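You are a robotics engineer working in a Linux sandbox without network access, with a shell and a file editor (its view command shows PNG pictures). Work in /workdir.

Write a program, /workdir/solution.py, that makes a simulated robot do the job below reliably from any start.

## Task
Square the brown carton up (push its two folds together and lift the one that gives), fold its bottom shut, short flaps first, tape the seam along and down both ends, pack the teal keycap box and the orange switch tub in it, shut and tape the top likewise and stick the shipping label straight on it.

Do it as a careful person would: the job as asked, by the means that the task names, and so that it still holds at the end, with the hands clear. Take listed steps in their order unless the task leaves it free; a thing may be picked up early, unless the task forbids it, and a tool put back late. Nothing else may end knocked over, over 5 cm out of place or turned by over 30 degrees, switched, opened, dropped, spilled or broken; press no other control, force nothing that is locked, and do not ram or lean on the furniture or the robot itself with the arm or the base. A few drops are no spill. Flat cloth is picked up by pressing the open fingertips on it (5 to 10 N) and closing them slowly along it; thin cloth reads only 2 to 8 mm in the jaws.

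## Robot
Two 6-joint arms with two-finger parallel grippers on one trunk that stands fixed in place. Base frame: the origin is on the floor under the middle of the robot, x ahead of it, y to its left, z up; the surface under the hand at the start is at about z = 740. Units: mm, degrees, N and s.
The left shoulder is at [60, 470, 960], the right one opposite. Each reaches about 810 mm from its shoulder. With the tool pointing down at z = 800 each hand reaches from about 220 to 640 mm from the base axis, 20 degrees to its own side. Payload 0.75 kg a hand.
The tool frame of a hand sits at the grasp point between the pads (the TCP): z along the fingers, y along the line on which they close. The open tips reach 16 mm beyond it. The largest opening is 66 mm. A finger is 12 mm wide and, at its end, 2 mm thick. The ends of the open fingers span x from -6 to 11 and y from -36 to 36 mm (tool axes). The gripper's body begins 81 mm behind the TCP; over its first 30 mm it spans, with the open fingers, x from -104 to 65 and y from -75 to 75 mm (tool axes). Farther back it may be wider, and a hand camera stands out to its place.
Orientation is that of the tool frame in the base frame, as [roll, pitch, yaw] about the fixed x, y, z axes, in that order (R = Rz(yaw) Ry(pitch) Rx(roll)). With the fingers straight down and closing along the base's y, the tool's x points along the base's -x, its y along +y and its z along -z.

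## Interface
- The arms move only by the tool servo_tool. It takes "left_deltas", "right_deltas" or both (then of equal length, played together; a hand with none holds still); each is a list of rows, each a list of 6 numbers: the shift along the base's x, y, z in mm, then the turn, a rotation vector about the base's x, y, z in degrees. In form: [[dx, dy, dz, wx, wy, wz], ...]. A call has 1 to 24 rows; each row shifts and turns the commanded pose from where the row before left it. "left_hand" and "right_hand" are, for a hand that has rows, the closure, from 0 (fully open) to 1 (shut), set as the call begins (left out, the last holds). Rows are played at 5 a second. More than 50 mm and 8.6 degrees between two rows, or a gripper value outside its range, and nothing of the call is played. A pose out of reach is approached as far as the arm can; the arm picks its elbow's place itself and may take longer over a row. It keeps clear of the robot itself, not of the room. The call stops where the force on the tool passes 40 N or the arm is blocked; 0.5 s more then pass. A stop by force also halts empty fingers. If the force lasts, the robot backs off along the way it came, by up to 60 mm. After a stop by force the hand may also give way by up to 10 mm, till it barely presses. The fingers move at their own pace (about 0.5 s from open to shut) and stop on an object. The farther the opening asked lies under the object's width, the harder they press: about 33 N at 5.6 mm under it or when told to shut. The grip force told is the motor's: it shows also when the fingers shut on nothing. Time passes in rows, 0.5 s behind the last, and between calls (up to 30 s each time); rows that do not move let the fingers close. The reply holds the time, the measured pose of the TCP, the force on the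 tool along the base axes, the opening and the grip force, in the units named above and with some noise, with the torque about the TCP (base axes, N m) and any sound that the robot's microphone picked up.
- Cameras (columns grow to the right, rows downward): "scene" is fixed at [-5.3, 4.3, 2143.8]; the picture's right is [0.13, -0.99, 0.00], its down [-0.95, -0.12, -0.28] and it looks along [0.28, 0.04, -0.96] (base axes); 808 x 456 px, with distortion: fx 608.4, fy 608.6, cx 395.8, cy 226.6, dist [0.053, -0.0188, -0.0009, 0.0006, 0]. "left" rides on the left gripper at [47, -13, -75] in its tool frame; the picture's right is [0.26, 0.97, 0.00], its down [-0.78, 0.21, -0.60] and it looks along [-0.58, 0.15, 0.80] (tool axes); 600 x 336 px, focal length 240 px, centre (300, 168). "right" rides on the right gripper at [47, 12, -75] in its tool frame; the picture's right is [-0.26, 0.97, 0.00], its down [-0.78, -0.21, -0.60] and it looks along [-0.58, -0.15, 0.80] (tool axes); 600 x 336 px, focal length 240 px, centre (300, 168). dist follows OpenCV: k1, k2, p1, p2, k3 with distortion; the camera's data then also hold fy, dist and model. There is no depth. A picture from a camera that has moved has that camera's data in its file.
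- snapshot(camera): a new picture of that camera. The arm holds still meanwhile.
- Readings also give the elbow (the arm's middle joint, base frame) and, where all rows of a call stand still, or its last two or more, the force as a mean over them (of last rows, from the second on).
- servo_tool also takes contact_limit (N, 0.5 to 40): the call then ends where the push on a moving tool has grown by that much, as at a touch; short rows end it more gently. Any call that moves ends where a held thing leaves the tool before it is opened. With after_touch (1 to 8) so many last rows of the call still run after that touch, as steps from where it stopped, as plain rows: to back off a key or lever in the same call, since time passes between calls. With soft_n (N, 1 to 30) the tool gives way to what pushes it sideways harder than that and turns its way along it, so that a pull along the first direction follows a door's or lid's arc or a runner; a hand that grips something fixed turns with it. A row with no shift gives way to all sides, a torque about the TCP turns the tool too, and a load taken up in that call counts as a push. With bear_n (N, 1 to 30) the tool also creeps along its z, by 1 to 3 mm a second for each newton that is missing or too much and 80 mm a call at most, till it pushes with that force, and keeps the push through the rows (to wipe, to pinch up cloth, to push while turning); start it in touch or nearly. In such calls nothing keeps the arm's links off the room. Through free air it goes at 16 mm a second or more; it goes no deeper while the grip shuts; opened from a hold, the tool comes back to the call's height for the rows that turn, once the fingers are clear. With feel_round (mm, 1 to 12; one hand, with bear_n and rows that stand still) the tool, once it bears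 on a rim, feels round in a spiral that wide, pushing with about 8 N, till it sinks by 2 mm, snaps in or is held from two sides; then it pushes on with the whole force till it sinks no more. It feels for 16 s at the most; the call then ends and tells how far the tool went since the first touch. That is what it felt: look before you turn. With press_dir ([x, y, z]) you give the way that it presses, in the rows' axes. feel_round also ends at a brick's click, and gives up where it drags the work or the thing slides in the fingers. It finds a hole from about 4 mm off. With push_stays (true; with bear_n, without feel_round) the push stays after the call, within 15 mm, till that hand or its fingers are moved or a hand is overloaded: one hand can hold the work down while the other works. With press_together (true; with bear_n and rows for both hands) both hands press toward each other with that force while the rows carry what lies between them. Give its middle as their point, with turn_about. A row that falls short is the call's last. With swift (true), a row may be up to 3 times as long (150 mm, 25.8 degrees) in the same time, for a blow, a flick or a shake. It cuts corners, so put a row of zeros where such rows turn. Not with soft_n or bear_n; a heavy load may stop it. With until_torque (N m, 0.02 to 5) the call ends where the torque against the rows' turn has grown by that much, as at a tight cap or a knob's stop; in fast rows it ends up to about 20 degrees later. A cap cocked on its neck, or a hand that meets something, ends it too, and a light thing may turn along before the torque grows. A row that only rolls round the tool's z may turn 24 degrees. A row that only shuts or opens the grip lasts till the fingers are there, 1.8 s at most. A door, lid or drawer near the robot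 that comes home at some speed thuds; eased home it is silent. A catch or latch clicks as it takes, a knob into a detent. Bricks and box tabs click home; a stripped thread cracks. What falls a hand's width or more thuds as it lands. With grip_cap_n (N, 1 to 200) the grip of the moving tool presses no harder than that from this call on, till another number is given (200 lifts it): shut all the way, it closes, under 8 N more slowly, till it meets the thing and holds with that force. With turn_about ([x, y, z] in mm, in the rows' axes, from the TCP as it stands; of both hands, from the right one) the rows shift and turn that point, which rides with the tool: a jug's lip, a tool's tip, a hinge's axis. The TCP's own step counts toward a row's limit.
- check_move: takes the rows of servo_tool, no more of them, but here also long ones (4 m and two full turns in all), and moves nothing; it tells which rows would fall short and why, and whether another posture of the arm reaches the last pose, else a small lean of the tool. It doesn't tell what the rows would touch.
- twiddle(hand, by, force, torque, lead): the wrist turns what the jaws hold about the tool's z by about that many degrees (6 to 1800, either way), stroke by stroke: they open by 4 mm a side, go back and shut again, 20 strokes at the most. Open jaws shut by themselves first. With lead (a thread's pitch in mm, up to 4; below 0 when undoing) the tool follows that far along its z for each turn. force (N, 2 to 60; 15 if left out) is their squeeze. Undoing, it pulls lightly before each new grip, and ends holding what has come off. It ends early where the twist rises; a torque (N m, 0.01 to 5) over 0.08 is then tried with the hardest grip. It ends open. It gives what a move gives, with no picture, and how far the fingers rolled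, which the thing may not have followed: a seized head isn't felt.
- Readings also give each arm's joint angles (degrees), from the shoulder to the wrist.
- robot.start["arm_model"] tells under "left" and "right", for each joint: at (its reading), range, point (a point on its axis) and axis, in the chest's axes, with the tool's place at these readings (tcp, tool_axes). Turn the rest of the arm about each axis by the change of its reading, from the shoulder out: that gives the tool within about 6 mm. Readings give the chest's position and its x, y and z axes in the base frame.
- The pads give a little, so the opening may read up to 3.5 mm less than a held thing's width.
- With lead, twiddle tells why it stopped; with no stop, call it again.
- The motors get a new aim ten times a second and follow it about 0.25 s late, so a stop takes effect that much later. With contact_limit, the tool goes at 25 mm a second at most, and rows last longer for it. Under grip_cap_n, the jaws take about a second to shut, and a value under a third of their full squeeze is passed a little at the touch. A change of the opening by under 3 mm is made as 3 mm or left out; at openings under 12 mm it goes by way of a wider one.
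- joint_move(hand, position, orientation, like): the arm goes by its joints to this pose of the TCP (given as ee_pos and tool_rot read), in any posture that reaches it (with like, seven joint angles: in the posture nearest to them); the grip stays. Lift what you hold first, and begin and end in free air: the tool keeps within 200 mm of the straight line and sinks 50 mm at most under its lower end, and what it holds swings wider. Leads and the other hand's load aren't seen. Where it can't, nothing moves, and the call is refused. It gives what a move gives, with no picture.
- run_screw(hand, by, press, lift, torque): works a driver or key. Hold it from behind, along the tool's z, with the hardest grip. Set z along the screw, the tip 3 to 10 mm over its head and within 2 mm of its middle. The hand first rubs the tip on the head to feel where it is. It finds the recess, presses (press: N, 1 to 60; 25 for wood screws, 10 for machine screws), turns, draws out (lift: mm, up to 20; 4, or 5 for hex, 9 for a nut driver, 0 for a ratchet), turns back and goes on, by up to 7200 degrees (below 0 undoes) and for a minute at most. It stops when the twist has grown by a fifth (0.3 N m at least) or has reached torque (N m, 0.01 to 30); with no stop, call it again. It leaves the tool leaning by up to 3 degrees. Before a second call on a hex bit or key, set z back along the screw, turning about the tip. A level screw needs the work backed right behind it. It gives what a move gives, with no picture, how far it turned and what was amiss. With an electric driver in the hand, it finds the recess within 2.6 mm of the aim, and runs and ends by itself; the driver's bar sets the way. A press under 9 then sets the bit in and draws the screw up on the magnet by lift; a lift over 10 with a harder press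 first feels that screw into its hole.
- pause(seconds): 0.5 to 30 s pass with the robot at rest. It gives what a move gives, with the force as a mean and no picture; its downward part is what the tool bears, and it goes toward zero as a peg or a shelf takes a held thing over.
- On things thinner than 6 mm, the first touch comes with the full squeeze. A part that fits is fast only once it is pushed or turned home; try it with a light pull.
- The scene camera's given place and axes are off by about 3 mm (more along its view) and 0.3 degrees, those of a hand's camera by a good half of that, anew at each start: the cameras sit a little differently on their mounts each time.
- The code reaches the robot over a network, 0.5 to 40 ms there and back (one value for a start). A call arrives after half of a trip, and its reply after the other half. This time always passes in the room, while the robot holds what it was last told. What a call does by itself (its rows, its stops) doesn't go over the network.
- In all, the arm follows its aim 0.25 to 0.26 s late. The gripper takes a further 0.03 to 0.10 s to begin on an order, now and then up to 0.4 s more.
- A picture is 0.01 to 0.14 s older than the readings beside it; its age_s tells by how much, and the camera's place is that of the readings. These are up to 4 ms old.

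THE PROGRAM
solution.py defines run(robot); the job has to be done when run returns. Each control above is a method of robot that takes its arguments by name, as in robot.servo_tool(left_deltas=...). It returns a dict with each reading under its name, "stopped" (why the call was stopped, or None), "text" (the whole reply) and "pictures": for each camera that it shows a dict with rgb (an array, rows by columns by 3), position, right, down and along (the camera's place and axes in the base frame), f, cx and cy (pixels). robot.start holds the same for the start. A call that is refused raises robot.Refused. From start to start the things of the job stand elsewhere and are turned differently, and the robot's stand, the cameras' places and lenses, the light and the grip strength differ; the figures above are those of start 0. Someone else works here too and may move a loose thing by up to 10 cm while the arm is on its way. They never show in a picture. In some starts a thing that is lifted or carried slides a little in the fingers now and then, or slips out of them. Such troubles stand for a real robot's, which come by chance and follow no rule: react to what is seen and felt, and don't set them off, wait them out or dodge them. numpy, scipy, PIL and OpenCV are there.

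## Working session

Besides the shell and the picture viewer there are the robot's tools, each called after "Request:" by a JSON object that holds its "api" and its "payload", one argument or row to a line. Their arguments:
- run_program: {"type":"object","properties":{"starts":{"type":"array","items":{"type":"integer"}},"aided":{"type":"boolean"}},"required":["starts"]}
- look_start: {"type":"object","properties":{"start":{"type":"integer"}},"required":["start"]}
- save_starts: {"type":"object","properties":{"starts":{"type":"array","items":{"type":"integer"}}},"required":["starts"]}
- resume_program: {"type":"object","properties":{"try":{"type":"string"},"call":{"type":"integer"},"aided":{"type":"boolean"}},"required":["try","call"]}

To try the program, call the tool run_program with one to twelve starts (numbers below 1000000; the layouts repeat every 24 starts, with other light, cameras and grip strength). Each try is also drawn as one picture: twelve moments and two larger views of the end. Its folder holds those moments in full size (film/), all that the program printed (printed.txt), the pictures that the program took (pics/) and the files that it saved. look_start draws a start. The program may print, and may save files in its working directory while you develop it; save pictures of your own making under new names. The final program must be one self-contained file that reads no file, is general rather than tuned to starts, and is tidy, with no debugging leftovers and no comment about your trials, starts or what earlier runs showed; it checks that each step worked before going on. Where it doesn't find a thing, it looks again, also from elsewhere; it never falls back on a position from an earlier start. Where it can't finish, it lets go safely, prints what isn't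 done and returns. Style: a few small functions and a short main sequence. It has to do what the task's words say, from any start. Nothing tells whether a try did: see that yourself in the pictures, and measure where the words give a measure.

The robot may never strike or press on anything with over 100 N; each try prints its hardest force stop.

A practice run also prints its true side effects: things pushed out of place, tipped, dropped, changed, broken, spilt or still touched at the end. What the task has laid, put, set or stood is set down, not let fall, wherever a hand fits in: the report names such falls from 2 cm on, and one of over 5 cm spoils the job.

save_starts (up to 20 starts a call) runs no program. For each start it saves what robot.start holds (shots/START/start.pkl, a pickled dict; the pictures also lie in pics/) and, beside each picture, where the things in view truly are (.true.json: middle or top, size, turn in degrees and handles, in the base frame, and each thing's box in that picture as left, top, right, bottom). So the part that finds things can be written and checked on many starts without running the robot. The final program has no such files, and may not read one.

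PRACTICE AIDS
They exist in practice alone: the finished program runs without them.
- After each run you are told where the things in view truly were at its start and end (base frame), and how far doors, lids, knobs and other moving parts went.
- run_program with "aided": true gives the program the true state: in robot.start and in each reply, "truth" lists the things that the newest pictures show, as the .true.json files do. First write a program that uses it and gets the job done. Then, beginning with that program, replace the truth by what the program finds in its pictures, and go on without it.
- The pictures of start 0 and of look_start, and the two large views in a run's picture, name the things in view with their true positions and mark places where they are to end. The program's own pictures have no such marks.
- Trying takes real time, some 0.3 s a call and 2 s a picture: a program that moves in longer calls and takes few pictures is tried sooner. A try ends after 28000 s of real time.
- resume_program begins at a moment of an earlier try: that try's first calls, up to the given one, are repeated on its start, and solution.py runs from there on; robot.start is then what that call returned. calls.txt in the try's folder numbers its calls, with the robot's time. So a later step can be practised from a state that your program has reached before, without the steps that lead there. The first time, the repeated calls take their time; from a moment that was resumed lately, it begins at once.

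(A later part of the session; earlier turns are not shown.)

View /workdir/v/a.png

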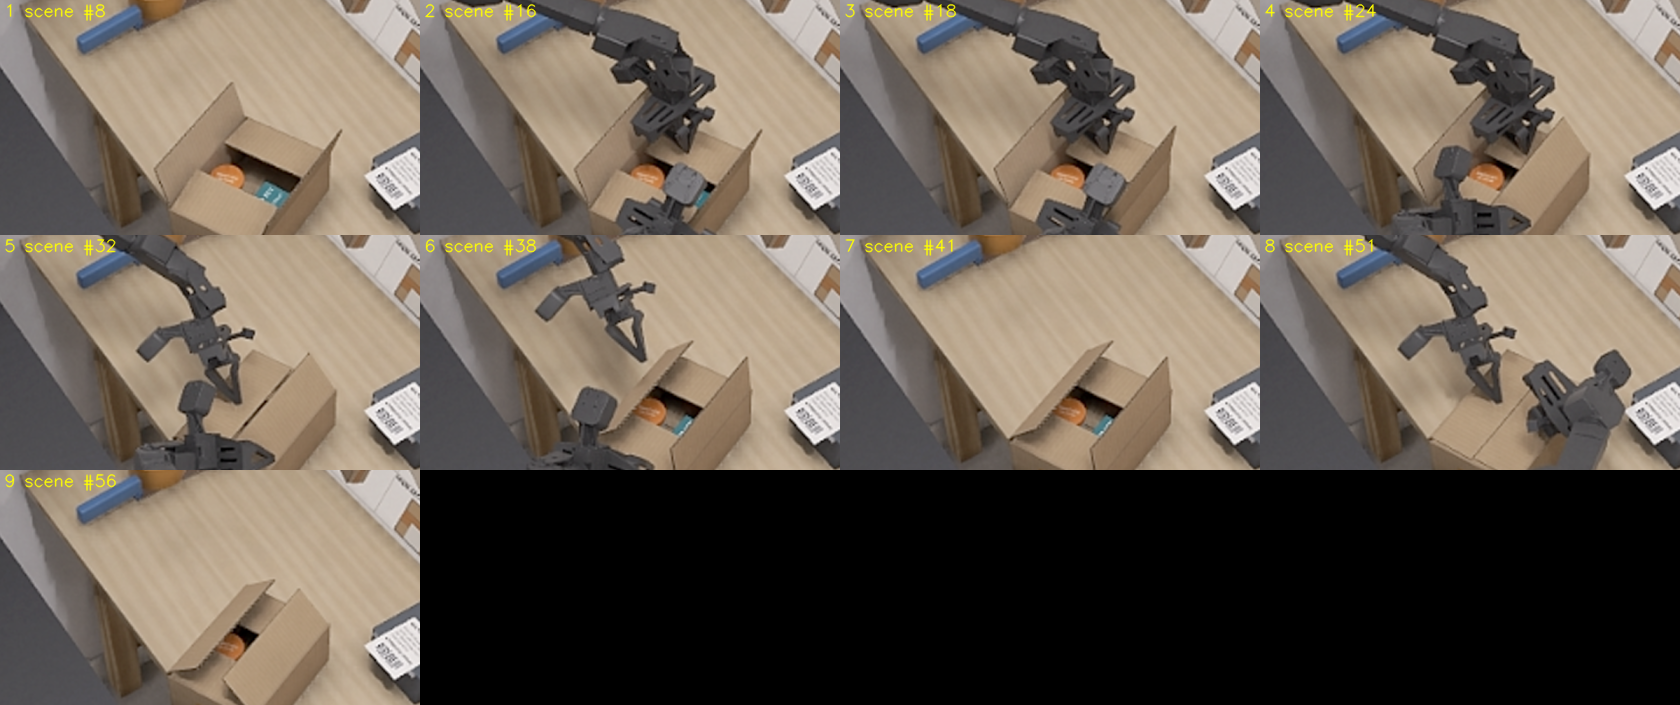

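```bash
cd /workdir; ls; wc -l src/*.py ex/*.py; cat src/a_geom.py src/b_arm.py
```

```text
an.py
ba0.pkl
ba0.py
ba1.py
ba13.pkl
ba3.pkl
boxfit.py
cal
ex
fr.py
fr2.py
fr3.py
kin.py
lay.py
lg.sh
lib0.py
m0.npy
m13.npy
m3.npy
mk.sh
mont.py
pics
post.sh
runs
sh.py
shots
solution.py
src
start0
t_blk.py
t_cal.py
t_g.py
t_h.py
t_k.py
t_pack.py
t_turn.py
t_v.py
v
  135 src/a_geom.py
  165 src/b_arm.py
  178 src/c_cam.py
   82 src/d_plan.py
   82 src/dev.py
    6 ex/e1.py
   11 ex/e10.py
   15 ex/e11.py
    9 ex/e12.py
    8 ex/e13.py
    6 ex/e14.py
    8 ex/e15.py
   14 ex/e16.py
    4 ex/e17.py
   14 ex/e18.py
    5 ex/e19.py
   23 ex/e2.py
   21 ex/e3.py
    8 ex/e4.py
   20 ex/e5.py
    5 ex/e6.py
   35 ex/e7.py
   13 ex/e8.py
    8 ex/e9.py
   14 ex/fric.py
   20 ex/g1.py
   11 ex/g2.py
   13 ex/gunlook.py
    8 ex/h1.py
   26 ex/lib.py
   55 ex/lib2.py
   20 ex/lib3.py
  191 ex/lib4.py
   30 ex/sq1.py
 1263 total
import itertools

import cv2
import numpy as np
from scipy.optimize import least_squares, minimize
from scipy.spatial.transform import Rotation

TABLE = 740.0
UP = np.array([0.0, 0.0, 1.0])
SIDE = {"left": 1, "right": -1}
LIMITS = np.array([[-175, 175], [-104, 70], [2, 178], [-175, 175], [-105, 126], [-175, 175]])


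class Failed(Exception):
    """A step did not work."""


# ---------------------------------------------------------------- geometry

def vec(*values):
    return np.array(values, float)


def unit(v):
    v = np.asarray(v, float)
    return v / np.linalg.norm(v)


def sin(degrees):
    return np.sin(np.radians(degrees))


def cos(degrees):
    return np.cos(np.radians(degrees))


def heading(v):
    return np.degrees(np.arctan2(v[1], v[0]))


def wrap(degrees, period=360):
    return (degrees + period / 2) % period - period / 2


def rot_x(a):
    return np.array([[1, 0, 0], [0, cos(a), -sin(a)], [0, sin(a), cos(a)]])


def rot_y(a):
    return np.array([[cos(a), 0, sin(a)], [0, 1, 0], [-sin(a), 0, cos(a)]])


def rot_z(a):
    return np.array([[cos(a), -sin(a), 0], [sin(a), cos(a), 0], [0, 0, 1]])


def rot(vector):
    return Rotation.from_rotvec(np.array(vector, float), degrees=True).as_matrix()


def rotvec(matrix):
    return Rotation.from_matrix(matrix).as_rotvec(degrees=True)


def pose(position=(0, 0, 0), axes=np.eye(3)):
    T = np.eye(4)
    T[:3, :3], T[:3, 3] = axes, position
    return T


def inverse(T):
    return pose(-T[:3, :3].T @ T[:3, 3], T[:3, :3].T)


def apply(T, points):
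    return np.asarray(points, float) @ T[:3, :3].T + T[:3, 3]


def shifted(T, by):
    return pose(T[:3, 3] + by, T[:3, :3])


def aim(along, closing):
    """Tool axes with the fingers along one direction and closing near another."""
    z = unit(along)
    x = unit(np.cross(closing, z))
    return np.stack([x, np.cross(z, x), z], 1)


def difference(a, b):
    """The row that leads from pose a to pose b."""
    return np.r_[b[:3, 3] - a[:3, 3], rotvec(b[:3, :3] @ a[:3, :3].T)]


def stepped(T, row):
    return pose(T[:3, 3] + row[:3], rot(row[3:]) @ T[:3, :3])


# ---------------------------------------------------------------- the arms' kinematics

UPPER_ARM, FOREARM, HAND = vec(59.55, 0, 300), 300.0, 199.8


def shoulder(side):
    return vec(60, 470 * side, 960)


def chain(side, q):
    """Elbow, wrist and tool pose at the joint angles q."""
    R = rot_z(-side * q[0]) @ rot_y(q[1])
    elbow = shoulder(side) + R @ UPPER_ARM
    R = R @ rot_y(q[2])
    wrist = elbow + FOREARM * R[:, 2]
    R = R @ rot_z(-side * q[3]) @ rot_y(q[4]) @ rot_z(-side * q[5])
    return elbow, wrist, pose(wrist + HAND * R[:, 2], R)


def forward(side, q):
    return chain(side, q)[2]


def joints(side, T, flipped=False):
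    """Joint angles for a tool pose, with the wrist bent the usual way or flipped."""
    w = T[:3, 3] - HAND * T[:3, 2] - shoulder(side)
    upper = np.linalg.norm(UPPER_ARM)
    d = min(np.linalg.norm(w), upper + FOREARM - 1e-3)
    lean = heading((w[2], np.hypot(w[0], w[1])))
    at_shoulder = np.degrees(np.arccos((upper ** 2 + d * d - FOREARM ** 2) / (2 * upper * d)))
    at_wrist = np.degrees(np.arccos((FOREARM ** 2 + d * d - upper ** 2) / (2 * FOREARM * d)))
    q1 = lean - at_shoulder - heading(UPPER_ARM[::-2])
    M = (rot_z(heading(w)) @ rot_y(lean + at_wrist)).T @ T[:3, :3]
    bend = np.degrees(np.arccos(np.clip(M[2, 2], -1, 1)))
    q = vec(-side * heading(w), q1, lean + at_wrist - q1,
            -side * heading(M[:2, 2]), bend, -side * heading((-M[2, 0], M[2, 1])))
    return np.r_[q[:3], wrap(q[3] + 180), -bend, wrap(q[5] + 180)] if flipped else q


# ---------------------------------------------------------------- moving

SAG = vec(.8, .16, .165, .6, .3, 3.2)  # degrees that a joint yields per N m
PLAY = vec(.25, .08, .32, .22, .15, .28)  # degrees that friction holds a joint back
PLAY_BY_LOAD = vec(0, .08, .055, 0, .05, 0)


def room(side, T, flipped=False):
    """How many degrees the joints are from their ends, a stretched elbow and a straight wrist."""
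    q = joints(side, T, flipped)
    return min((q - LIMITS[:, 0]).min(), (LIMITS[:, 1] - q).min(), q[2] - 16, abs(q[4]) - 12)


class Arm:
    """One arm: its readings, its calibration and what it was last told."""

    def __init__(self, name, reply):
        self.name, self.side = name, SIDE[name]
        self.offsets, self.mount = np.zeros(6), np.eye(4)
        self.trim, self.lean = np.zeros(6), np.zeros(6)
        self.load, self.load_at = 0.0, np.zeros(3)  # the weight that it carries, and where in the tool's frame
        self.push, self.push_at = np.zeros(3), np.zeros(3)  # the force that it is to exert, and where
        self.read(reply)
        self.aim = self.q
        self.command = self.command_for(self.q)

    def read(self, reply):
        axes = Rotation.from_euler("xyz", reply[self.name + "_tool_rot"], degrees=True).as_matrix()
        self.reading = pose(reply[self.name + "_ee_pos"], axes)
        self.q = joints(self.side, self.reading, reply[self.name + "_joint angles"][5] < 0)
        self.force = np.array(reply[self.name + "_ft_force"])
        self.opening = reply[self.name + "_grip_width"]

    @property
    def pose(self):
        return forward(self.side, self.q + self.offsets)

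    @property
    def target(self):
        return forward(self.side, self.aim + self.offsets)

    def torques(self, q):
        """The torques that the arm's weight, its load and its push put on the joints."""
        def work(angles):
            elbow, wrist, T = chain(self.side, angles)
            lifting = 7.6 * elbow[2] + 8.1 * wrist[2] + 4.4 * T[2, 3] + self.load * apply(T, self.load_at)[2]
            return (lifting + self.push @ apply(T, self.push_at)) / 1000
        return np.array([work(q - turn) - work(q + turn) for turn in np.eye(6) / 2]) / np.radians(1)

    def command_for(self, q, push=None):
        """The pose to command so that the soft joints come to read q."""
        self.lean = np.clip(self.lean + (q - self.aim) / 0.3, -1, 1)
        self.aim, self.push = q, self.push if push is None else push
        torques = self.torques(q)
        play = PLAY + PLAY_BY_LOAD * np.abs(torques)
        return forward(self.side, q - SAG * torques + play * self.lean + self.trim)

    def leg(self, T, by_joints, flipped):
        """The joint readings on the way to the true pose T, as a function of the share that is done."""
        begin, near = self.target, self.aim + self.offsets
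        flipped = flipped if by_joints else near[4] < 0
        if room(self.side, T, flipped) < 0:
            log(joints(self.side, T, flipped))  # DEV
            raise Failed(f"the {self.name} arm does not reach {T[:3, 3].round()}")
        if by_joints:
            end = joints(self.side, T, flipped)
            return lambda share: near + (end - near) * share - self.offsets
        row = difference(begin, T)
        return lambda share: joints(self.side, stepped(begin, row * share), flipped) - self.offsets


class Rig:
    """Both arms. All poses given to it are true poses."""

    def __init__(self, robot):
        self.robot = robot
        self.left, self.right = Arm("left", robot.start), Arm("right", robot.start)
        self.arms = (self.left, self.right)
        self.scene_mount = np.eye(4)

    def wait(self, seconds):
        reply = self.robot.pause(seconds=seconds)
        for arm in self.arms:
            arm.read(reply)
        note(self, reply, {}, {})  # DEV

    def call(self, rows, grips=None, **options):
        for arm, arm_rows in rows.items():
            options[arm.name + "_deltas"] = np.round(arm_rows, 3).tolist()
        for arm, opening in (grips or {}).items():
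            options[arm.name + "_hand"] = float(np.clip(1 - opening / 66, 0, 1))
        reply = self.robot.servo_tool(**options)
        stopped = reply["stopped"] or ("out of reach" if "out of reach" in reply["text"] else None)
        for arm in self.arms:
            arm.read(reply)
        for arm, arm_rows in rows.items():
            for row in arm_rows:
                arm.command = stepped(arm.command, row)
        note(self, reply, rows, options)  # DEV
        if stopped and 'force on' in stopped: raise Failed(stopped)  # DEV
        for arm in rows if stopped else ():
            arm.command, arm.aim, arm.push = arm.reading, arm.q, np.zeros(3)
        return stopped

    def play(self, commands, grips=None, batch=24, **options):
        """Send lists of commanded poses, one pose a row. Returns why it stopped, if it did."""
        for first in range(0, len(next(iter(commands.values()))), batch):
            rows = {}
            for arm, poses in commands.items():
                part = [arm.command] + poses[first:first + batch]
                rows[arm] = [capped(difference(a, b)) for a, b in zip(part, part[1:])]
            stopped = self.call(rows, grips, **options)
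            if stopped:
                return stopped
        return None

    def follow(self, paths, step=25.0, turn=5.0, grips=None, by_joints=False, flipped=(), **options):
        """Lead the arms through their lists of poses, in straight lines or by their joints.

        A pose may come paired with the force that the tool is to exert there."""
        commands = {arm: [] for arm in paths}
        for goals in zip(*paths.values()):
            goals = {arm: goal if isinstance(goal, tuple) else (goal, np.zeros(3)) for arm, goal in zip(paths, goals)}
            legs = {arm: arm.leg(T, by_joints, arm in flipped) for arm, (T, _) in goals.items()}
            count = max(max(rows_needed(arm.side, legs[arm], step, turn), int(np.linalg.norm(push - arm.push) / 3))
                        for arm, (_, push) in goals.items())
            for arm, (_, push) in goals.items():
                pushes = np.linspace(arm.push, push, count + 1)
                commands[arm] += [arm.command_for(legs[arm](i / count), pushes[i]) for i in range(1, count + 1)]
        return self.play(commands, grips, **options)

    def move(self, targets, **options):
        return self.follow({arm: [T] for arm, T in targets.items()}, **options)

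    def settle(self, *arms, within=1.2, tries=3):
        """In free air, trim the commands until the tools are at their targets."""
        for _ in range(tries):
            commands = {}
            for arm in arms:
                if np.linalg.norm(difference(arm.pose, arm.target) * [1, 1, 1, 1.5, 1.5, 1.5]) > within:
                    error = arm.aim - arm.q
                    arm.lean = np.where(np.abs(error) > 0.08, np.sign(error), arm.lean)
                    arm.trim = np.clip(arm.trim + np.where(np.abs(error) > 0.08, error, 0), -1.2, 1.2)
                    commands[arm] = [arm.command_for(arm.aim)]
            if not commands:
                return
            self.play(commands)

    def grip(self, openings, **options):
        """Set the fingers' openings (mm)."""
        self.call({arm: [np.zeros(6)] for arm in openings}, openings, **options)


def capped(row):
    return row / max(1, np.linalg.norm(row[:3]) / 49.5, np.linalg.norm(row[3:]) / 8.5)


def rows_needed(side, leg, step, turn):
    poses = [forward(side, leg(i / 6)) for i in range(7)]
    parts = np.array([difference(a, b) for a, b in zip(poses, poses[1:])])
    longest = max(np.linalg.norm(parts[:, :3], axis=1).max() / step,
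                  np.linalg.norm(parts[:, 3:], axis=1).max() / turn)
    return max(1, int(np.ceil(6 * longest - 1e-6)))
```

```bash
cd /workdir; cat src/c_cam.py src/d_plan.py src/dev.py; cat mk.sh lg.sh post.sh sh.py
```

```text
# ---------------------------------------------------------------- pictures

class View:
    """A picture and the pose of the camera that took it."""

    def __init__(self, data, arm=None, q=None):
        u, _, vt = np.linalg.svd(np.stack([data["right"], data["down"], data["along"]], 1))
        self.given = self.pose = pose(data["position"], u @ vt)
        self.rgb = np.ascontiguousarray(data["rgb"])
        self.focal = vec(data["f"], data.get("fy", data["f"]))
        self.centre = vec(data["cx"], data["cy"])
        self.dist = np.array(data.get("dist", np.zeros(5)), float)
        self.arm, self.q = arm, q

    def place(self, offsets, mount):
        """The camera's pose under a calibration of its arm (if it has one) and its mount."""
        if self.arm is None:
            return self.given @ mount
        on_tool = inverse(forward(self.arm.side, self.q)) @ self.given
        return forward(self.arm.side, self.q + offsets) @ on_tool @ mount

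    def project(self, points):
        c = apply(inverse(self.pose), points)
        depth = np.maximum(c[..., 2], 1e-3)
        x, y = c[..., 0] / depth, c[..., 1] / depth
        k1, k2, p1, p2, k3 = self.dist
        r = np.minimum(x * x + y * y, 2)
        gain = 1 + r * (k1 + r * (k2 + r * k3))
        bent = [x * gain + 2 * p1 * x * y + p2 * (r + 2 * x * x), y * gain + p1 * (r + 2 * y * y) + 2 * p2 * x * y]
        return np.stack(bent, -1) * self.focal + self.centre

    def rays(self, pixels):
        """Unit rays through pixels, in the camera's axes."""
        flat = ((np.reshape(pixels, (-1, 2)) - self.centre) / self.focal).reshape(-1, 1, 2)
        flat = cv2.undistortPoints(flat, np.eye(3), self.dist).reshape(-1, 2)
        rays = np.c_[flat, np.ones(len(flat))]
        return rays / np.linalg.norm(rays, axis=1, keepdims=True)

    def sample(self, image, points):
        """The image's values where a grid of points shows; zero outside the picture."""
        pixels = np.clip(self.project(points), -1e4, 1e4).astype(np.float32)
        return cv2.remap(image, pixels[..., 0], pixels[..., 1], cv2.INTER_LINEAR)


def grid(low, high, height, cell):
    """Points of a level rectangle, x along the columns and y along the rows."""
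    x, y = np.meshgrid(np.arange(low[0], high[0], cell), np.arange(low[1], high[1], cell))
    return np.stack([x, y, np.full_like(x, height, dtype=float)], -1)


# ---------------------------------------------------------------- calibration

PRINTED_LEVELS = TABLE + vec(32, 62, 75)  # the printed tops of the keycap box, the tub and the label
ARM_SPREAD = vec(1, .5, .7, 3, 2, 3, 1.3, 1.3, 1.0, .17, .17, .17)
SCENE_SPREAD = vec(2.5, 2.5, 4, .25, .25, .25)


def features(view):
    """Rays, rough places and descriptors of the marks that a view shows on the table."""
    low, height = vec(200, -450), TABLE + 40
    points = grid(low, (850, 650), height, 1.0)
    gray = cv2.cvtColor(view.rgb, cv2.COLOR_RGB2GRAY)
    seen = cv2.erode(view.sample(np.ones_like(gray), points), np.ones((9, 9), np.uint8))
    sift = cv2.SIFT_create(contrastThreshold=0.015, enable_precise_upscale=True)
    top = view.sample(gray, points)
    marks = list({mark.pt: mark for mark in sift.detect(top, seen)}.values())
    for mark in marks:
        mark.angle = 0
    marks, descriptors = sift.compute(top, marks)
    if len(marks) < 2:
        return None
    places = np.c_[np.array([mark.pt for mark in marks]) + low, np.full(len(marks), height)]
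    return view.rays(view.project(places)), places, descriptors


def matches(views):
    """For each mark that two views share: the views' numbers and their rays to it."""
    found, pairs = [features(view) for view in views], []
    for i, j in itertools.combinations(range(len(views)), 2):
        if found[i] is None or found[j] is None:
            continue
        (rays_i, at_i, text_i), (rays_j, at_j, text_j) = found[i], found[j]
        for best, second in cv2.BFMatcher().knnMatch(text_i, text_j, k=2):
            a, b = best.queryIdx, best.trainIdx
            if best.distance < min(0.7 * second.distance, 220) and np.linalg.norm(at_i[a] - at_j[b]) < 120:
                pairs.append((i, j, rays_i[a], rays_j[b]))
    if len(pairs) < 150:
        raise Failed("the cameras show too little to calibrate the arms")
    return [np.array(column) for column in zip(*pairs)]


def meeting(poses, i, j, rays_i, rays_j):
    """How far pairs of rays miss (pixels), at what height they meet, and pixels per mm of that height."""
    a = np.einsum("nij,nj->ni", poses[i, :3, :3], rays_i)
    b = np.einsum("nij,nj->ni", poses[j, :3, :3], rays_j)
    base = poses[j, :3, 3] - poses[i, :3, 3]
    across_a, across_b = np.cross(base, a), np.cross(base, b)
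    miss = 240 * (across_a * b).sum(1) / np.sqrt((across_a ** 2 + across_b ** 2).sum(1) + 1e-9)
    c = (a * b).sum(1)
    far = ((base * a).sum(1) - c * (base * b).sum(1)) / (1 - c * c + 1e-6)
    return miss, poses[i, 2, 3] + far * a[:, 2], 120 * np.sqrt(np.maximum(1 - c * c, 0)) / np.maximum(far, 100)


def soft(errors, scale):
    """Residuals that count outliers little."""
    return np.sign(errors) * np.sqrt(np.log1p((errors / scale) ** 2))


def adjust(views):
    """Joint offsets and camera mounts under which the views agree; also the share of marks that do."""
    pairs = matches(views)
    spread = np.r_[ARM_SPREAD, ARM_SPREAD, SCENE_SPREAD]

    def split(x):
        parts = {"left": x[:12], "right": x[12:24], "scene": np.r_[np.zeros(6), x[24:]]}
        return {name: (part[:6], pose(part[6:9], rot(part[9:]))) for name, part in parts.items()}

    def meet(x):
        found = split(x)
        return meeting(np.array([v.place(*found[v.arm.name if v.arm else "scene"]) for v in views]), *pairs)

    def errors(x, scale, levels, printed):
        miss, height, gain = meet(x)
        return np.r_[soft(miss, scale), soft(((height - levels) * gain)[printed], scale), x / spread * 3]

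    x = np.zeros(len(spread))
    for scale, band in ((20, 0), (5, 0), (1.5, 0), (1, 6), (0.5, 3)):
        miss, height, _ = meet(x)
        levels = PRINTED_LEVELS[np.abs(height[:, None] - PRINTED_LEVELS).argmin(1)]
        printed = (np.abs(height - levels) < band) & (np.abs(miss) < 1.5)
        x = least_squares(errors, x, args=(scale, levels, printed), x_scale=spread, max_nfev=15).x
    return split(x), np.mean(np.abs(meet(x)[0]) < 1.5)


CALIBRATION_POSTURES = {
    "left": [(13, -18, 130, 55, 62, -121), (-3, 10, 121, 64, 57, -99), (33, 46, 42, 0, 106, -60),
             (50, 45, 50, 6, 57, -43), (36, 6, 121, 54, 29, -42), (10, 11, 100, 48, 77, -34),
             (70, 13, 91, -29, 58, 25), (65, 46, 42, -10, 84, 46), (44, 50, 45, 44, 69, 69)],
    "right": [(7, -22, 146, 60, 45, -129), (20, 38, 68, 36, 87, -111), (66, 5, 97, -23, 67, -53),
              (41, 37, 58, -11, 86, -52), (6, 1, 116, 43, 70, -16), (59, 10, 109, -22, 31, 52),
              (40, 36, 47, 23, 92, 36), (10, 8, 99, 53, 66, 37), (39, 17, 106, 69, 28, 54)]}
PARKED = {"left": vec(5, -25, 118, 0, 80, 0), "right": vec(-25, -25, 125, 0, 75, 0)}


def look(rig, arm=None):
    """A new view from an arm's camera, or from the scene camera."""
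    name = arm.name if arm else "scene"
    view = View(rig.robot.snapshot(camera=name)["pictures"][name], arm, arm.q if arm else None)
    view.pose = view.place(arm.offsets, arm.mount) if arm else view.place(None, rig.scene_mount)
    keep(rig, view)  # DEV
    return view


def park(rig, *arms):
    rig.move({arm: forward(arm.side, PARKED[arm.name]) for arm in arms or rig.arms}, by_joints=True, step=40, turn=7)


def calibrate(rig):
    """Find out how far the joints read wrong, from pictures of the table. Returns the pictures."""
    park(rig)
    views = [look(rig)]
    for arm in rig.arms:
        for q in CALIBRATION_POSTURES[arm.name]:
            rig.move({arm: forward(arm.side, q)}, by_joints=True, step=40, turn=7)
            rig.wait(0.5)
            views.append(look(rig, arm))
        park(rig, arm)
    found, agreeing = adjust(views)
    if agreeing < 0.4:
        raise Failed("the arms could not be calibrated")
    rig.scene_mount = found["scene"][1]
    for arm in rig.arms:
        arm.offsets, arm.mount = found[arm.name]
    for view in views:
        view.pose = view.place(*found[view.arm.name if view.arm else "scene"])
    return views


# ---------------------------------------------------------------- choosing how to hold the hand

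TIP = vec(2.5, 0, 16)


def hand_spheres(arm, opening):
    """Spheres (x, y, z, radius) that cover the hand, but for its fingertips."""
    finger = [(7, 4, -6, 6), (11, 9, -24, 10), (16, 13, -44, 13), (10, 13, -62, 14)]
    spheres = [(i * x, j * (y + opening / 2), z, r) for x, y, z, r in finger for i in (1, -1) for j in (1, -1)]
    spheres += [(x, y, -84, 15) for x in (-9, 9) for y in (-62, -31, 0, 31, 62)]
    spheres += [(30, -13 * arm.side, -85, 10), (51, -13 * arm.side, -82, 14), (-50, 0, -124, 14), (-80, 0, -122, 24),
                (-102, 0, -112, 24), (-12, 0, -120, 36), (0, 0, -160, 42), (0, 0, -200, 42)]
    return np.array(spheres, float)


def block(T, low, high):
    """An obstacle: the box between two corners in the frame T."""
    return T @ pose((vec(*low) + high) / 2), np.abs(vec(*high) - low) / 2


FURNITURE = [block(np.eye(4), (190, -900, 0), (1200, 900, TABLE)), block(np.eye(4), (-300, -900, 0), (175, 900, 835))]


def distances(points, blocks):
    least = np.full(points.shape[:-1], np.inf)
    for T, half in blocks:
        out = np.abs(apply(inverse(T), points)) - half
        least = np.minimum(least, np.linalg.norm(np.maximum(out, 0), axis=-1) + np.minimum(out.max(-1), 0))
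    return least


def clearances(arm, opening, poses, blocks):
    """For each tool pose, the gap between the hand and the blocks; near the fingertips a small gap counts more."""
    spheres = hand_spheres(arm, opening)
    centres = np.einsum("nij,sj->nsi", poses[:, :3, :3], spheres[:, :3]) + poses[:, None, :3, 3]
    return ((distances(centres, blocks) - spheres[:, 3]) / np.clip((16 - spheres[:, 2]) / 90, 0, 1)).min(1)


def forearm_gap(arm, q, blocks):
    elbow, wrist, _ = chain(arm.side, q)
    return distances(np.linspace(wrist, elbow, 6), blocks).min() - 35


def tip_at(point, axes, tip=TIP):
    return pose(point - axes @ tip, axes)


def leaning(tilts=range(10, 71, 10)):
    """Tool axes that lean every way and are rolled every way."""
    return [rot_z(way) @ rot_y(180 - tilt) @ rot_z(spin)
            for tilt in tilts for way in range(0, 360, 15) for spin in range(0, 360, 30)]


def best_poses(arm, choices, obstacles, opening=0):
    """Of several lists of tool poses, the one that keeps clearest of the joints' ends and of each pose's obstacles."""
    choices = np.array(choices)
    gaps = np.min([clearances(arm, opening, choices[:, i], blocks + FURNITURE) for i, blocks in enumerate(obstacles)], 0)
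    best, best_score = None, -np.inf
    for n in np.argsort(-gaps):
        if min(gaps[n], 20) <= best_score:
            break
        q = np.array([joints(arm.side, T) for T in choices[n]])
        score = min(gaps[n], 20, *(room(arm.side, T) for T in choices[n]), *(forearm_gap(arm, a, b) for a, b in zip(q, obstacles))) - np.abs(q[:, 3:] - vec(0, 60, 0)).max(0).sum() / 60
        if score > best_score and np.abs(np.diff(q, axis=0)).max(initial=0) < 120:
            best, best_score = n, score
    log('plan', arm.name, round(best_score), 'gap', round(gaps[best]), joints(arm.side, choices[best, 0]).round(), choices[best, 0, :3, 2].round(2).tolist())  # DEV
    return list(choices[best])


def best_axes(arm, points, obstacles, opening=0, tilts=range(10, 71, 10)):
    """The best tool axes for leading the fingertips through some points."""
    return best_poses(arm, [[tip_at(p, axes) for p in points] for axes in leaning(tilts)], obstacles, opening)[0][:3, :3]


def hand_blocks(T, opening=0):
    """A hand as an obstacle."""
    wide = opening / 2 + 22
    return [block(T, (-20, -wide, -73), (20, wide, 0)), block(T, (-22, -77, -97), (22, 77, -71)),
            block(T, (0, -28, -97), (65, 28, -68)), block(T, (-124, -26, -145), (0, 26, -92)),
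            block(T, (-42, -42, -230), (42, 42, -97))]

import pickle, os
np.set_printoptions(suppress=True, linewidth=200, precision=1)
TRACE = []
def log(*a):
    with open('log.txt', 'a') as f: print(*a, file=f)
def carton_state(rep):
    T = {t['name']: t for t in rep.get('truth', [])}
    s = ''
    if 'brown carton' in T:
        t = T['brown carton']; s += 'C%s y%d t%d ' % (np.array(t['centre'], int), t['yaw'], t['tilt'])
    elif 'brown carton inside' in T: t = T['brown carton inside']; s += 'I%s y%d ' % (np.array(t['top'], int), t['yaw'])
    for n, t in T.items():
        if 'now' in t: s += ''.join(w[0] for w in n.split()[2:]) + '=%d ' % t['now']
    return s
NCALL = [0]
def note(rig, r, rows, options):
    s = '#%d t%.0f n%d ' % (NCALL[0], r['t'], len(next(iter(rows.values()), [])))
    for a in rows:
        s += '%s p%s e%s F%s w%.1f | ' % (a.name[0], a.pose[:3, 3].round(), difference(a.target, a.pose).round()+0, a.force.round()+0, a.opening)
    extra = [l for l in r['text'].split('\n') if not l.startswith(('left', 'right', 'chest', 't:', 'truth', 'stops so far', 'stopped in row'))]
    if len(next(iter(rows.values()), [])) < 24 or r['stopped'] or extra: log(s, ('STOP ' + r['stopped'][:90]) if r['stopped'] else '', extra or '', carton_state(r))
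    TRACE.append(dict(t=r['t'], rows={a.name: np.array(v) for a, v in rows.items()}, opt={k: v for k, v in options.items() if 'deltas' not in k},
        cmd={a.name: a.command for a in rig.arms}, read={a.name: a.reading for a in rig.arms}, pose={a.name: a.pose for a in rig.arms}, rep={k: v for k, v in r.items() if k != 'pictures'}))
PICS = []
def keep(rig, view):
    PICS.append(dict(cam=view.arm.name if view.arm else 'scene', rgb=view.rgb, pose=view.pose, focal=view.focal, centre=view.centre, dist=view.dist,
        tools={a.name: a.pose for a in rig.arms}, opening={a.name: a.opening for a in rig.arms}, truth=rig.robot.truth, call=NCALL[0], view=view))
    log('#%d snap' % NCALL[0], len(PICS) - 1, PICS[-1]['cam'], carton_state({'truth': rig.robot.truth or []}))
class Counting:
    def __init__(s, robot): s._r = robot; s.start = robot.start; s.Refused = robot.Refused; s.truth = robot.start.get('truth'); s.known = {t['name']: t for t in s.truth or []}
    def __getattr__(s, name):
        f = getattr(s._r, name)
        def g(**kw):
            NCALL[0] += 1; r = f(**kw); s.truth = r.get('truth', s.truth); s.t = r.get('t', 0)
            s.known.update({t['name']: t for t in r.get('truth', [])})
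            return r
        return g
def dump():
    for p in PICS: p['pose'] = p.pop('view').pose
    pickle.dump(dict(trace=TRACE, pics=PICS), open('dump.pkl', 'wb'))
def truth(rep): return {t['name']: t for t in rep['truth']}
START = int(os.getcwd().split('start')[-1]) if 'start' in os.getcwd() else -1
STATES = {}
def mark(rig, name, **extra):
    rig.wait(0.5); log('MARK', name, 'call', NCALL[0] + BASE[0])
    pickle.dump(dict(call=NCALL[0] + BASE[0], arms=[dict(a.__dict__) for a in rig.arms], scene=rig.scene_mount, known=rig.robot.known, extra=extra),
        open('/workdir/states/%d_%.2f.pkl' % (START, rig.robot.t), 'wb') if 0 else open('state_%d_%.2f.pkl' % (START, rig.robot.t), 'wb'))
BASE = [0]; X = {}
def devrig(robot):
    rig = Rig(robot)
    if robot.start['t'] > 0:
        import glob
        d = pickle.load(open(min(sorted(glob.glob('/workdir/runs/*/state_%d_*.pkl' % START))[::-1], key=lambda f: round(abs(float(f[:-4].split('_')[-1]) - robot.start['t']), 1)), 'rb'))
        for a, v in zip(rig.arms, d['arms']): a.__dict__.update(v)
        rig.scene_mount = d['scene']; robot.known = d['known']; BASE[0] = d['call']; X.update(d['extra'])
        return rig
    pass; f = '/workdir/cal/%d.pkl' % START
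    if not os.path.exists(f):
        calibrate(rig); pickle.dump(([(a.offsets, a.mount) for a in rig.arms], rig.scene_mount), open('cal.pkl', 'wb'))
    else:
        c, rig.scene_mount = pickle.load(open(f, 'rb'))
        for a, v in zip(rig.arms, c): a.offsets, a.mount = v
    log('cal', [(a.offsets.round(2).tolist(), a.mount[:3, 3]) for a in rig.arms])
    return rig
def camlook(arm, eye, at, right):
    sg = arm.side
    C = np.stack([unit([sg*.26,.97,0]), unit([-.78,sg*.21,-.6]), unit([-.58,sg*.15,.8])], 1)
    z = unit(np.array(at, float) - eye); x = unit(np.array(right) - z * (z @ right))
    u, _, vt = np.linalg.svd(np.stack([x, np.cross(z, x), z], 1) @ C.T); R = u @ vt
    return pose(np.array(eye, float) - R @ [47, -13 * sg, -75], R)
def tipat(p,R,tip=(2.5,0,16)): return pose(np.array(p,float)-R@tip,R)
def chk(arm,*Ts):
    for T in Ts:
        q=joints(arm.side,T)
        if (q<LIMITS[:,0]+6).any() or (q>LIMITS[:,1]-5).any() or q[2]<20: log('REACH',arm.name,q,T[:3,3])
def cframe(robot):
    t=robot.known['brown carton inside']; u=rot_z(t['yaw'])[:,0]; v=np.cross(UP,u); return vec(*t['top'][:2],TABLE)+40*v,u,v
def run(robot):
    try: main(Counting(robot))
    except Failed as e: log('FAILED', e)
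    finally: dump()
#!/bin/bash
# mk.sh experiment.py : build a development solution.py
cd /workdir; cat src/[a-d]_*.py src/dev.py ex/lib.py ex/lib2.py ex/lib3.py ex/lib4.py "$@" > solution.py; python3 -c "import solution"
#!/bin/bash
d=${RUN:-$(ls -d /workdir/runs/* | tail -1)}; cat $d/log.txt | sed -e "s,snap \([0-9]\),PIC \1," -e 's/\. / /g; s/\.\]/]/g; s/  */ /g; s/\[ /[/g; s/ \]/]/g' -e 's/ [a-z]*f=-\?0\b//g' -e 's/ w6[56]\.[0-9]//g; s/ w0\.[0-9]//g; s/ [br]w=[0-9]*//g; s/ t[0-9]* n/ n/' | cut -c1-${W:-200}
#!/bin/bash
# collect calibrations of the latest runs
cd /workdir; for f in runs/*/cal.pkl; do s=${f%/cal.pkl}; s=${s##*start}; [ -f cal/$s.pkl ] || cp $f cal/$s.pkl; done
# sh.py first last [cols scale] : montage of pictures of the latest run
from an import *
import os
if os.path.exists("v/a.png"): os.remove("v/a.png")
D=load(os.environ.get('RUN')); a=sys.argv[1:]
idx=eval('list(range(len(D["pics"])))[%s]'%a[0]) if ':' in a[0] else eval('[%s]'%a[0])
cols=int(a[1]) if len(a)>1 else 3; sc=float(a[2]) if len(a)>2 else 0.9
o=[]
for i in idx:
    p=D['pics'][i]; im=p['rgb'][...,::-1]
    if p['cam']=='scene':
        P=dict(f=p['focal'][0],cx=p['centre'][0],cy=p['centre'][1]); c=proj(P,p['pose'],vec(400,130,860)); k=P['f']/np.linalg.norm(p['pose'][:3,3]-[400,130,860])*float(os.environ.get('Z',1.5))
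        im=cv2.warpAffine(im,np.array([[k,0,c[0]-300*k],[0,k,c[1]-168*k]]),(600,336),flags=cv2.INTER_CUBIC|cv2.WARP_INVERSE_MAP)
    o.append((255*(im/255.)**.75).astype(np.uint8))
cv2.imwrite('v/a.png',mont(o,cols,sc,['%d %s #%d'%(i,D['pics'][i]['cam'],D['pics'][i]['call']) for i in idx]))
```

```bash
cd /workdir; cat ex/lib.py ex/lib2.py ex/lib3.py; cat ex/e4.py
```

```text
def best(arm, Ts):
    return max(Ts, key=lambda T: min(room(arm.side, T), 25) - 0.01 * abs(joints(arm.side, T)[5]))
def grasps(arm, p, closing, tilts=(0, 10, 20, 30, 40)):
    for t in tilts:
        c = [pose(p, rot(unit(closing) * t * s) @ aim(-UP, np.array(closing) * f)) for s in (1, -1) for f in (1, -1)]
        c = [T for T in c if room(arm.side, T) > 10 and room(arm.side, shifted(T, 100 * UP)) > 5]
        if c: return min(c, key=lambda T: abs(joints(arm.side, T)[5]))
def carry(rig, arm, G, H):
    rig.move({arm: shifted(G, 110 * UP)}, by_joints=True, grips={arm: 66}); rig.move({arm: shifted(G, 50 * UP)}); rig.settle(arm)
    rig.move({arm: G}, step=15); rig.grip({arm: 0}); rig.move({arm: shifted(G, 100 * UP)})
    rig.move({arm: shifted(H, 100 * UP)}, by_joints=True); rig.move({arm: shifted(H, 0 * UP)}, step=15); rig.grip({arm: 66}); rig.move({arm: shifted(H, 110 * UP)})
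def aside(rig, robot):
    R = rig.right
    t = robot.known['teal keycap box']; G = grasps(R, vec(*t['centre'][:2], 762), rot_z(t['yaw'])[:, 1])
    carry(rig, R, G, pose((450, -340, 762), rot_z(wrap(-t['yaw'], 180)) @ G[:3, :3]))
    t = robot.known['orange switch tub']; p = vec(*t['centre'][:2], 785); G = grasps(R, p, np.cross(UP, unit((p - shoulder(-1)) * [1, 1, 0])))
    carry(rig, R, G, pose((500, -420, 785), G[:3, :3]))
def drag(rig,robot,goal,yaw):
    L,R=rig.arms
    c,u,v=cframe(robot); F=pose(c,rot_z(heading(u))); G=pose(goal,rot_z(yaw))
    H=tipat([75,0,12],aim(-UP,[-1,0,0]))
    rig.move({L:shifted(F@H,60*UP)},by_joints=True); rig.move({L:shifted(F@H,8*UP)}); rig.settle(L)
    rig.move({L:shifted(F@H,-6*UP)},step=6)
    rig.move({L:shifted(G@H,-6*UP)},step=15,turn=4); rig.move({L:shifted(G@H,80*UP)})
def need(robot,name,lo,hi=999):
    if not lo<=robot.known['brown carton '+name]['now']<=hi: raise Failed(name)
def frame_of(robot):
    c,u,v=cframe(robot); return pose(c,rot_z(heading(u)))
def wall_frame(robot):
    t=robot.known['brown carton']; return pose((*t['centre'][:2],TABLE),rot_z(t['yaw']))
def hand(F, point, along, closing, tip=(2.5,0,16)):
    axes=aim(along,closing)
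    return F@pose(np.array(point,float)-axes@tip,axes)
def force(F,*f): return F[:3,:3]@vec(*f)
TIP=vec(2.5,0,16); PAD=vec(2.5,-33,16)
def stop_pose(F,gap,z,tilt=25): return hand(F,(-107-gap,0,z),(sin(tilt),0,-cos(tilt)),(-1,0,0))
def lift_pose(F,rad,th,z):
    late=max(0,th-30)/60; tilt=20-13*late
    return hand(F,(105+rad*cos(th),0,rad*sin(th)+z*(1-late)),(-sin(tilt),.55*late,-cos(tilt)),(-1,0,0),PAD)
def tips(rig): return np.array([apply(rig.left.pose,TIP),apply(rig.right.pose,PAD)])
def square_up(rig,F,want=vec(3.0,8),push=21,finish=True):
    L,R=rig.arms
    both=lambda gap,z,f=0,down=0,th=0,rad=149,tilt=25:{L:(stop_pose(F,gap,z[0],tilt),force(F,f,0,-down)),R:(lift_pose(F,rad+gap,th,z[1]),force(F,-f,0,-down))}
    rig.move(both(16,(90,90)),by_joints=True,grips={L:0,R:66}); rig.move(both(16,(10,10)))
    rig.move(both(16,(-3,-3),0,2),step=5); floor=tips(rig)[:,2]; z=floor-TABLE+want; log('floor',floor)
    for attempt in range(5):
        rig.move(both(12,z+10)); rig.move(both(6,z),step=5); rig.move(both(0,z,3),step=4)
        rig.move(both(0,z,push)); miss=floor+want-tips(rig)[:,2]; span=np.linalg.norm(np.diff(tips(rig),axis=0)); log('miss',miss,'span',round(span,1))
        if np.abs(miss).max()<1.8:
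            rig.move(both(0,z,push,th=9),step=5,batch=1)
            for th,f in ((16,push*.8),(28,push*.5)): rig.move(both(0,z,f,th=th,rad=147,tilt=25+th/4),step=10,batch=1)
            gain=span-np.linalg.norm(np.diff(tips(rig),axis=0)); log('gain',round(gain,1),rig.robot.known['brown carton left wall']['now'])
            if 5<gain<25: break
            rig.move(both(0,z,5),step=10)
        else: z=z+miss
        rig.move(both(0,z)); rig.move(both(12,z+2),step=6)
    else: raise Failed('square')
    way=[both(0,z,f,th=th,rad=rad,tilt=25+th/4) for th,rad,f in [(45,145,5),(60,145,3),(75,145,2),(90,146,2)]]
    rig.follow({a:[w[a] for w in way] for a in rig.arms},step=8)
    rig.move({R:(lift_pose(F,140,90,0),force(F,-2,0,-12))})
    rig.move({L:stop_pose(F,35,70,48)})
def lock(rig,F):
    L,R=rig.arms
    def arc(ph,rad=52,z=45):
        a=5+ph/4.5
        return hand(F,(-105+rad*sin(ph)-7*cos(ph),-45-rad*cos(ph)-7*sin(ph),z),(cos(a)*sin(60),sin(a)*sin(60),-cos(60)),(-1,0,0))
    rig.move({L:shifted(arc(0),force(F,-30,0,40))},by_joints=True); rig.move({L:shifted(arc(0),force(F,-12,0,0))})
    rig.follow({L:[(arc(p),3*force(F,cos(p),sin(p),0)*min(1,p/30)) for p in range(0,91,15)]},step=10,batch=6)
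    look(rig)
    rig.follow({L:[arc(60),arc(30),arc(10),shifted(arc(0),force(F,-30,0,40))]},step=15)
    rig.move({R:shifted(R.pose,force(F,10,0,20))},step=8); rig.move({R:shifted(R.pose,force(F,40,0,50))})
def steer(rig,F,G):
    L,R=rig.arms
    def tip(F,arm,z):
        p=apply(F,(-30 if arm is L else 180,0,z)); r=unit((p-shoulder(arm.side))*[1,1,0])
        return hand(np.eye(4),p,r*sin(15)-UP*cos(15),np.cross(UP,r))
    rig.move({a:tip(F,a,70) for a in rig.arms},by_joints=True,grips={L:0,R:0})
    rig.move({a:tip(F,a,16) for a in rig.arms}); rig.move({a:(tip(F,a,8),-5*UP) for a in rig.arms},step=5)
    row=difference(F,G)
    rig.follow({a:[(tip(stepped(F,row*k/4),a,8),-5*UP+2*unit(tip(G,a,8)[:3,3]-tip(F,a,8)[:3,3])) for k in range(1,5)] for a in rig.arms},step=10)
    rig.move({a:tip(G,a,70) for a in rig.arms})
ROLLER=vec(142,-51,30)
def gun_frame(robot):
    t=robot.known['blue tape gun']; return pose((*t['centre'][:2],TABLE),rot_z(t['yaw']))
def gun_at(centre,d,a):
    x=-cos(a)*UP-sin(a)*d; z=np.cross(UP,d); R=np.stack([x,np.cross(z,x),z],1)
    return pose(np.array(centre,float)-R@ROLLER,R)
def gun_grip(flip,x=-35,z=26,tilt=0): return pose((x,-17,z),rot_y(tilt)@aim(-UP,(0,flip,0)))
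def peekpose(arm,eye,at):
    z=unit(np.array(at,float)-eye); x=unit(np.cross(z,UP))
    return max((camlook(arm,np.array(eye,float),at,rot(z*r)@x) for r in range(0,360,15)),key=lambda T:min(room(arm.side,T),25)+.02*T[2,3]-3*T[2,0])
def gunstate(rig):
    t=rig.robot.known['blue tape gun']; log('GUN',*[t[k] for k in ('centre','yaw','tilt','handles')], {n:v for n,v in rig.robot.known.items() if 'tape' in n and 'gun' not in n})
def gun_true(robot):
    t=robot.known['blue tape gun']; return np.array(t['centre']),np.array(t['handles'][0])
def grip_true(rig,H):
    """slip about the closing axis from the truth"""
    c,h=gun_true(rig.robot); T=rig.left.pose
    f=lambda p:(apply(T@inverse(pose((0,0,0),rot_y(p[0])))@inverse(shifted(H,(p[1],0,p[2]))),[(0,0,29),(-93,-17,29)])-[c,h]).ravel()
    r=least_squares(lambda p:np.r_[f(p),p[1]*.3,p[2]*.3],[0,0,0]); log('slip',r.x,r.fun); p=r.x
    return shifted(H,(p[1],0,p[2]))@pose((0,0,0),rot_y(p[0]))
def main(robot):
    rig=devrig(robot); L,R=rig.arms
    drag(rig,robot,vec(410,90,TABLE),-90); F=frame_of(robot)
    steer(rig,F,pose((400,60,TABLE),rot_z(-100))); F=frame_of(robot)
    mark(rig,'placed'); square_up(rig,F); look(rig); need(robot,'left wall',80); mark(rig,'square')
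    lock(rig,wall_frame(robot)); look(rig); mark(rig,'locked')
    F=wall_frame(robot); B=F@pose((15,0,92))
    roll(rig,B,0,-90,70,apply(F,(15,0,121))); mark(rig,'stands')
```

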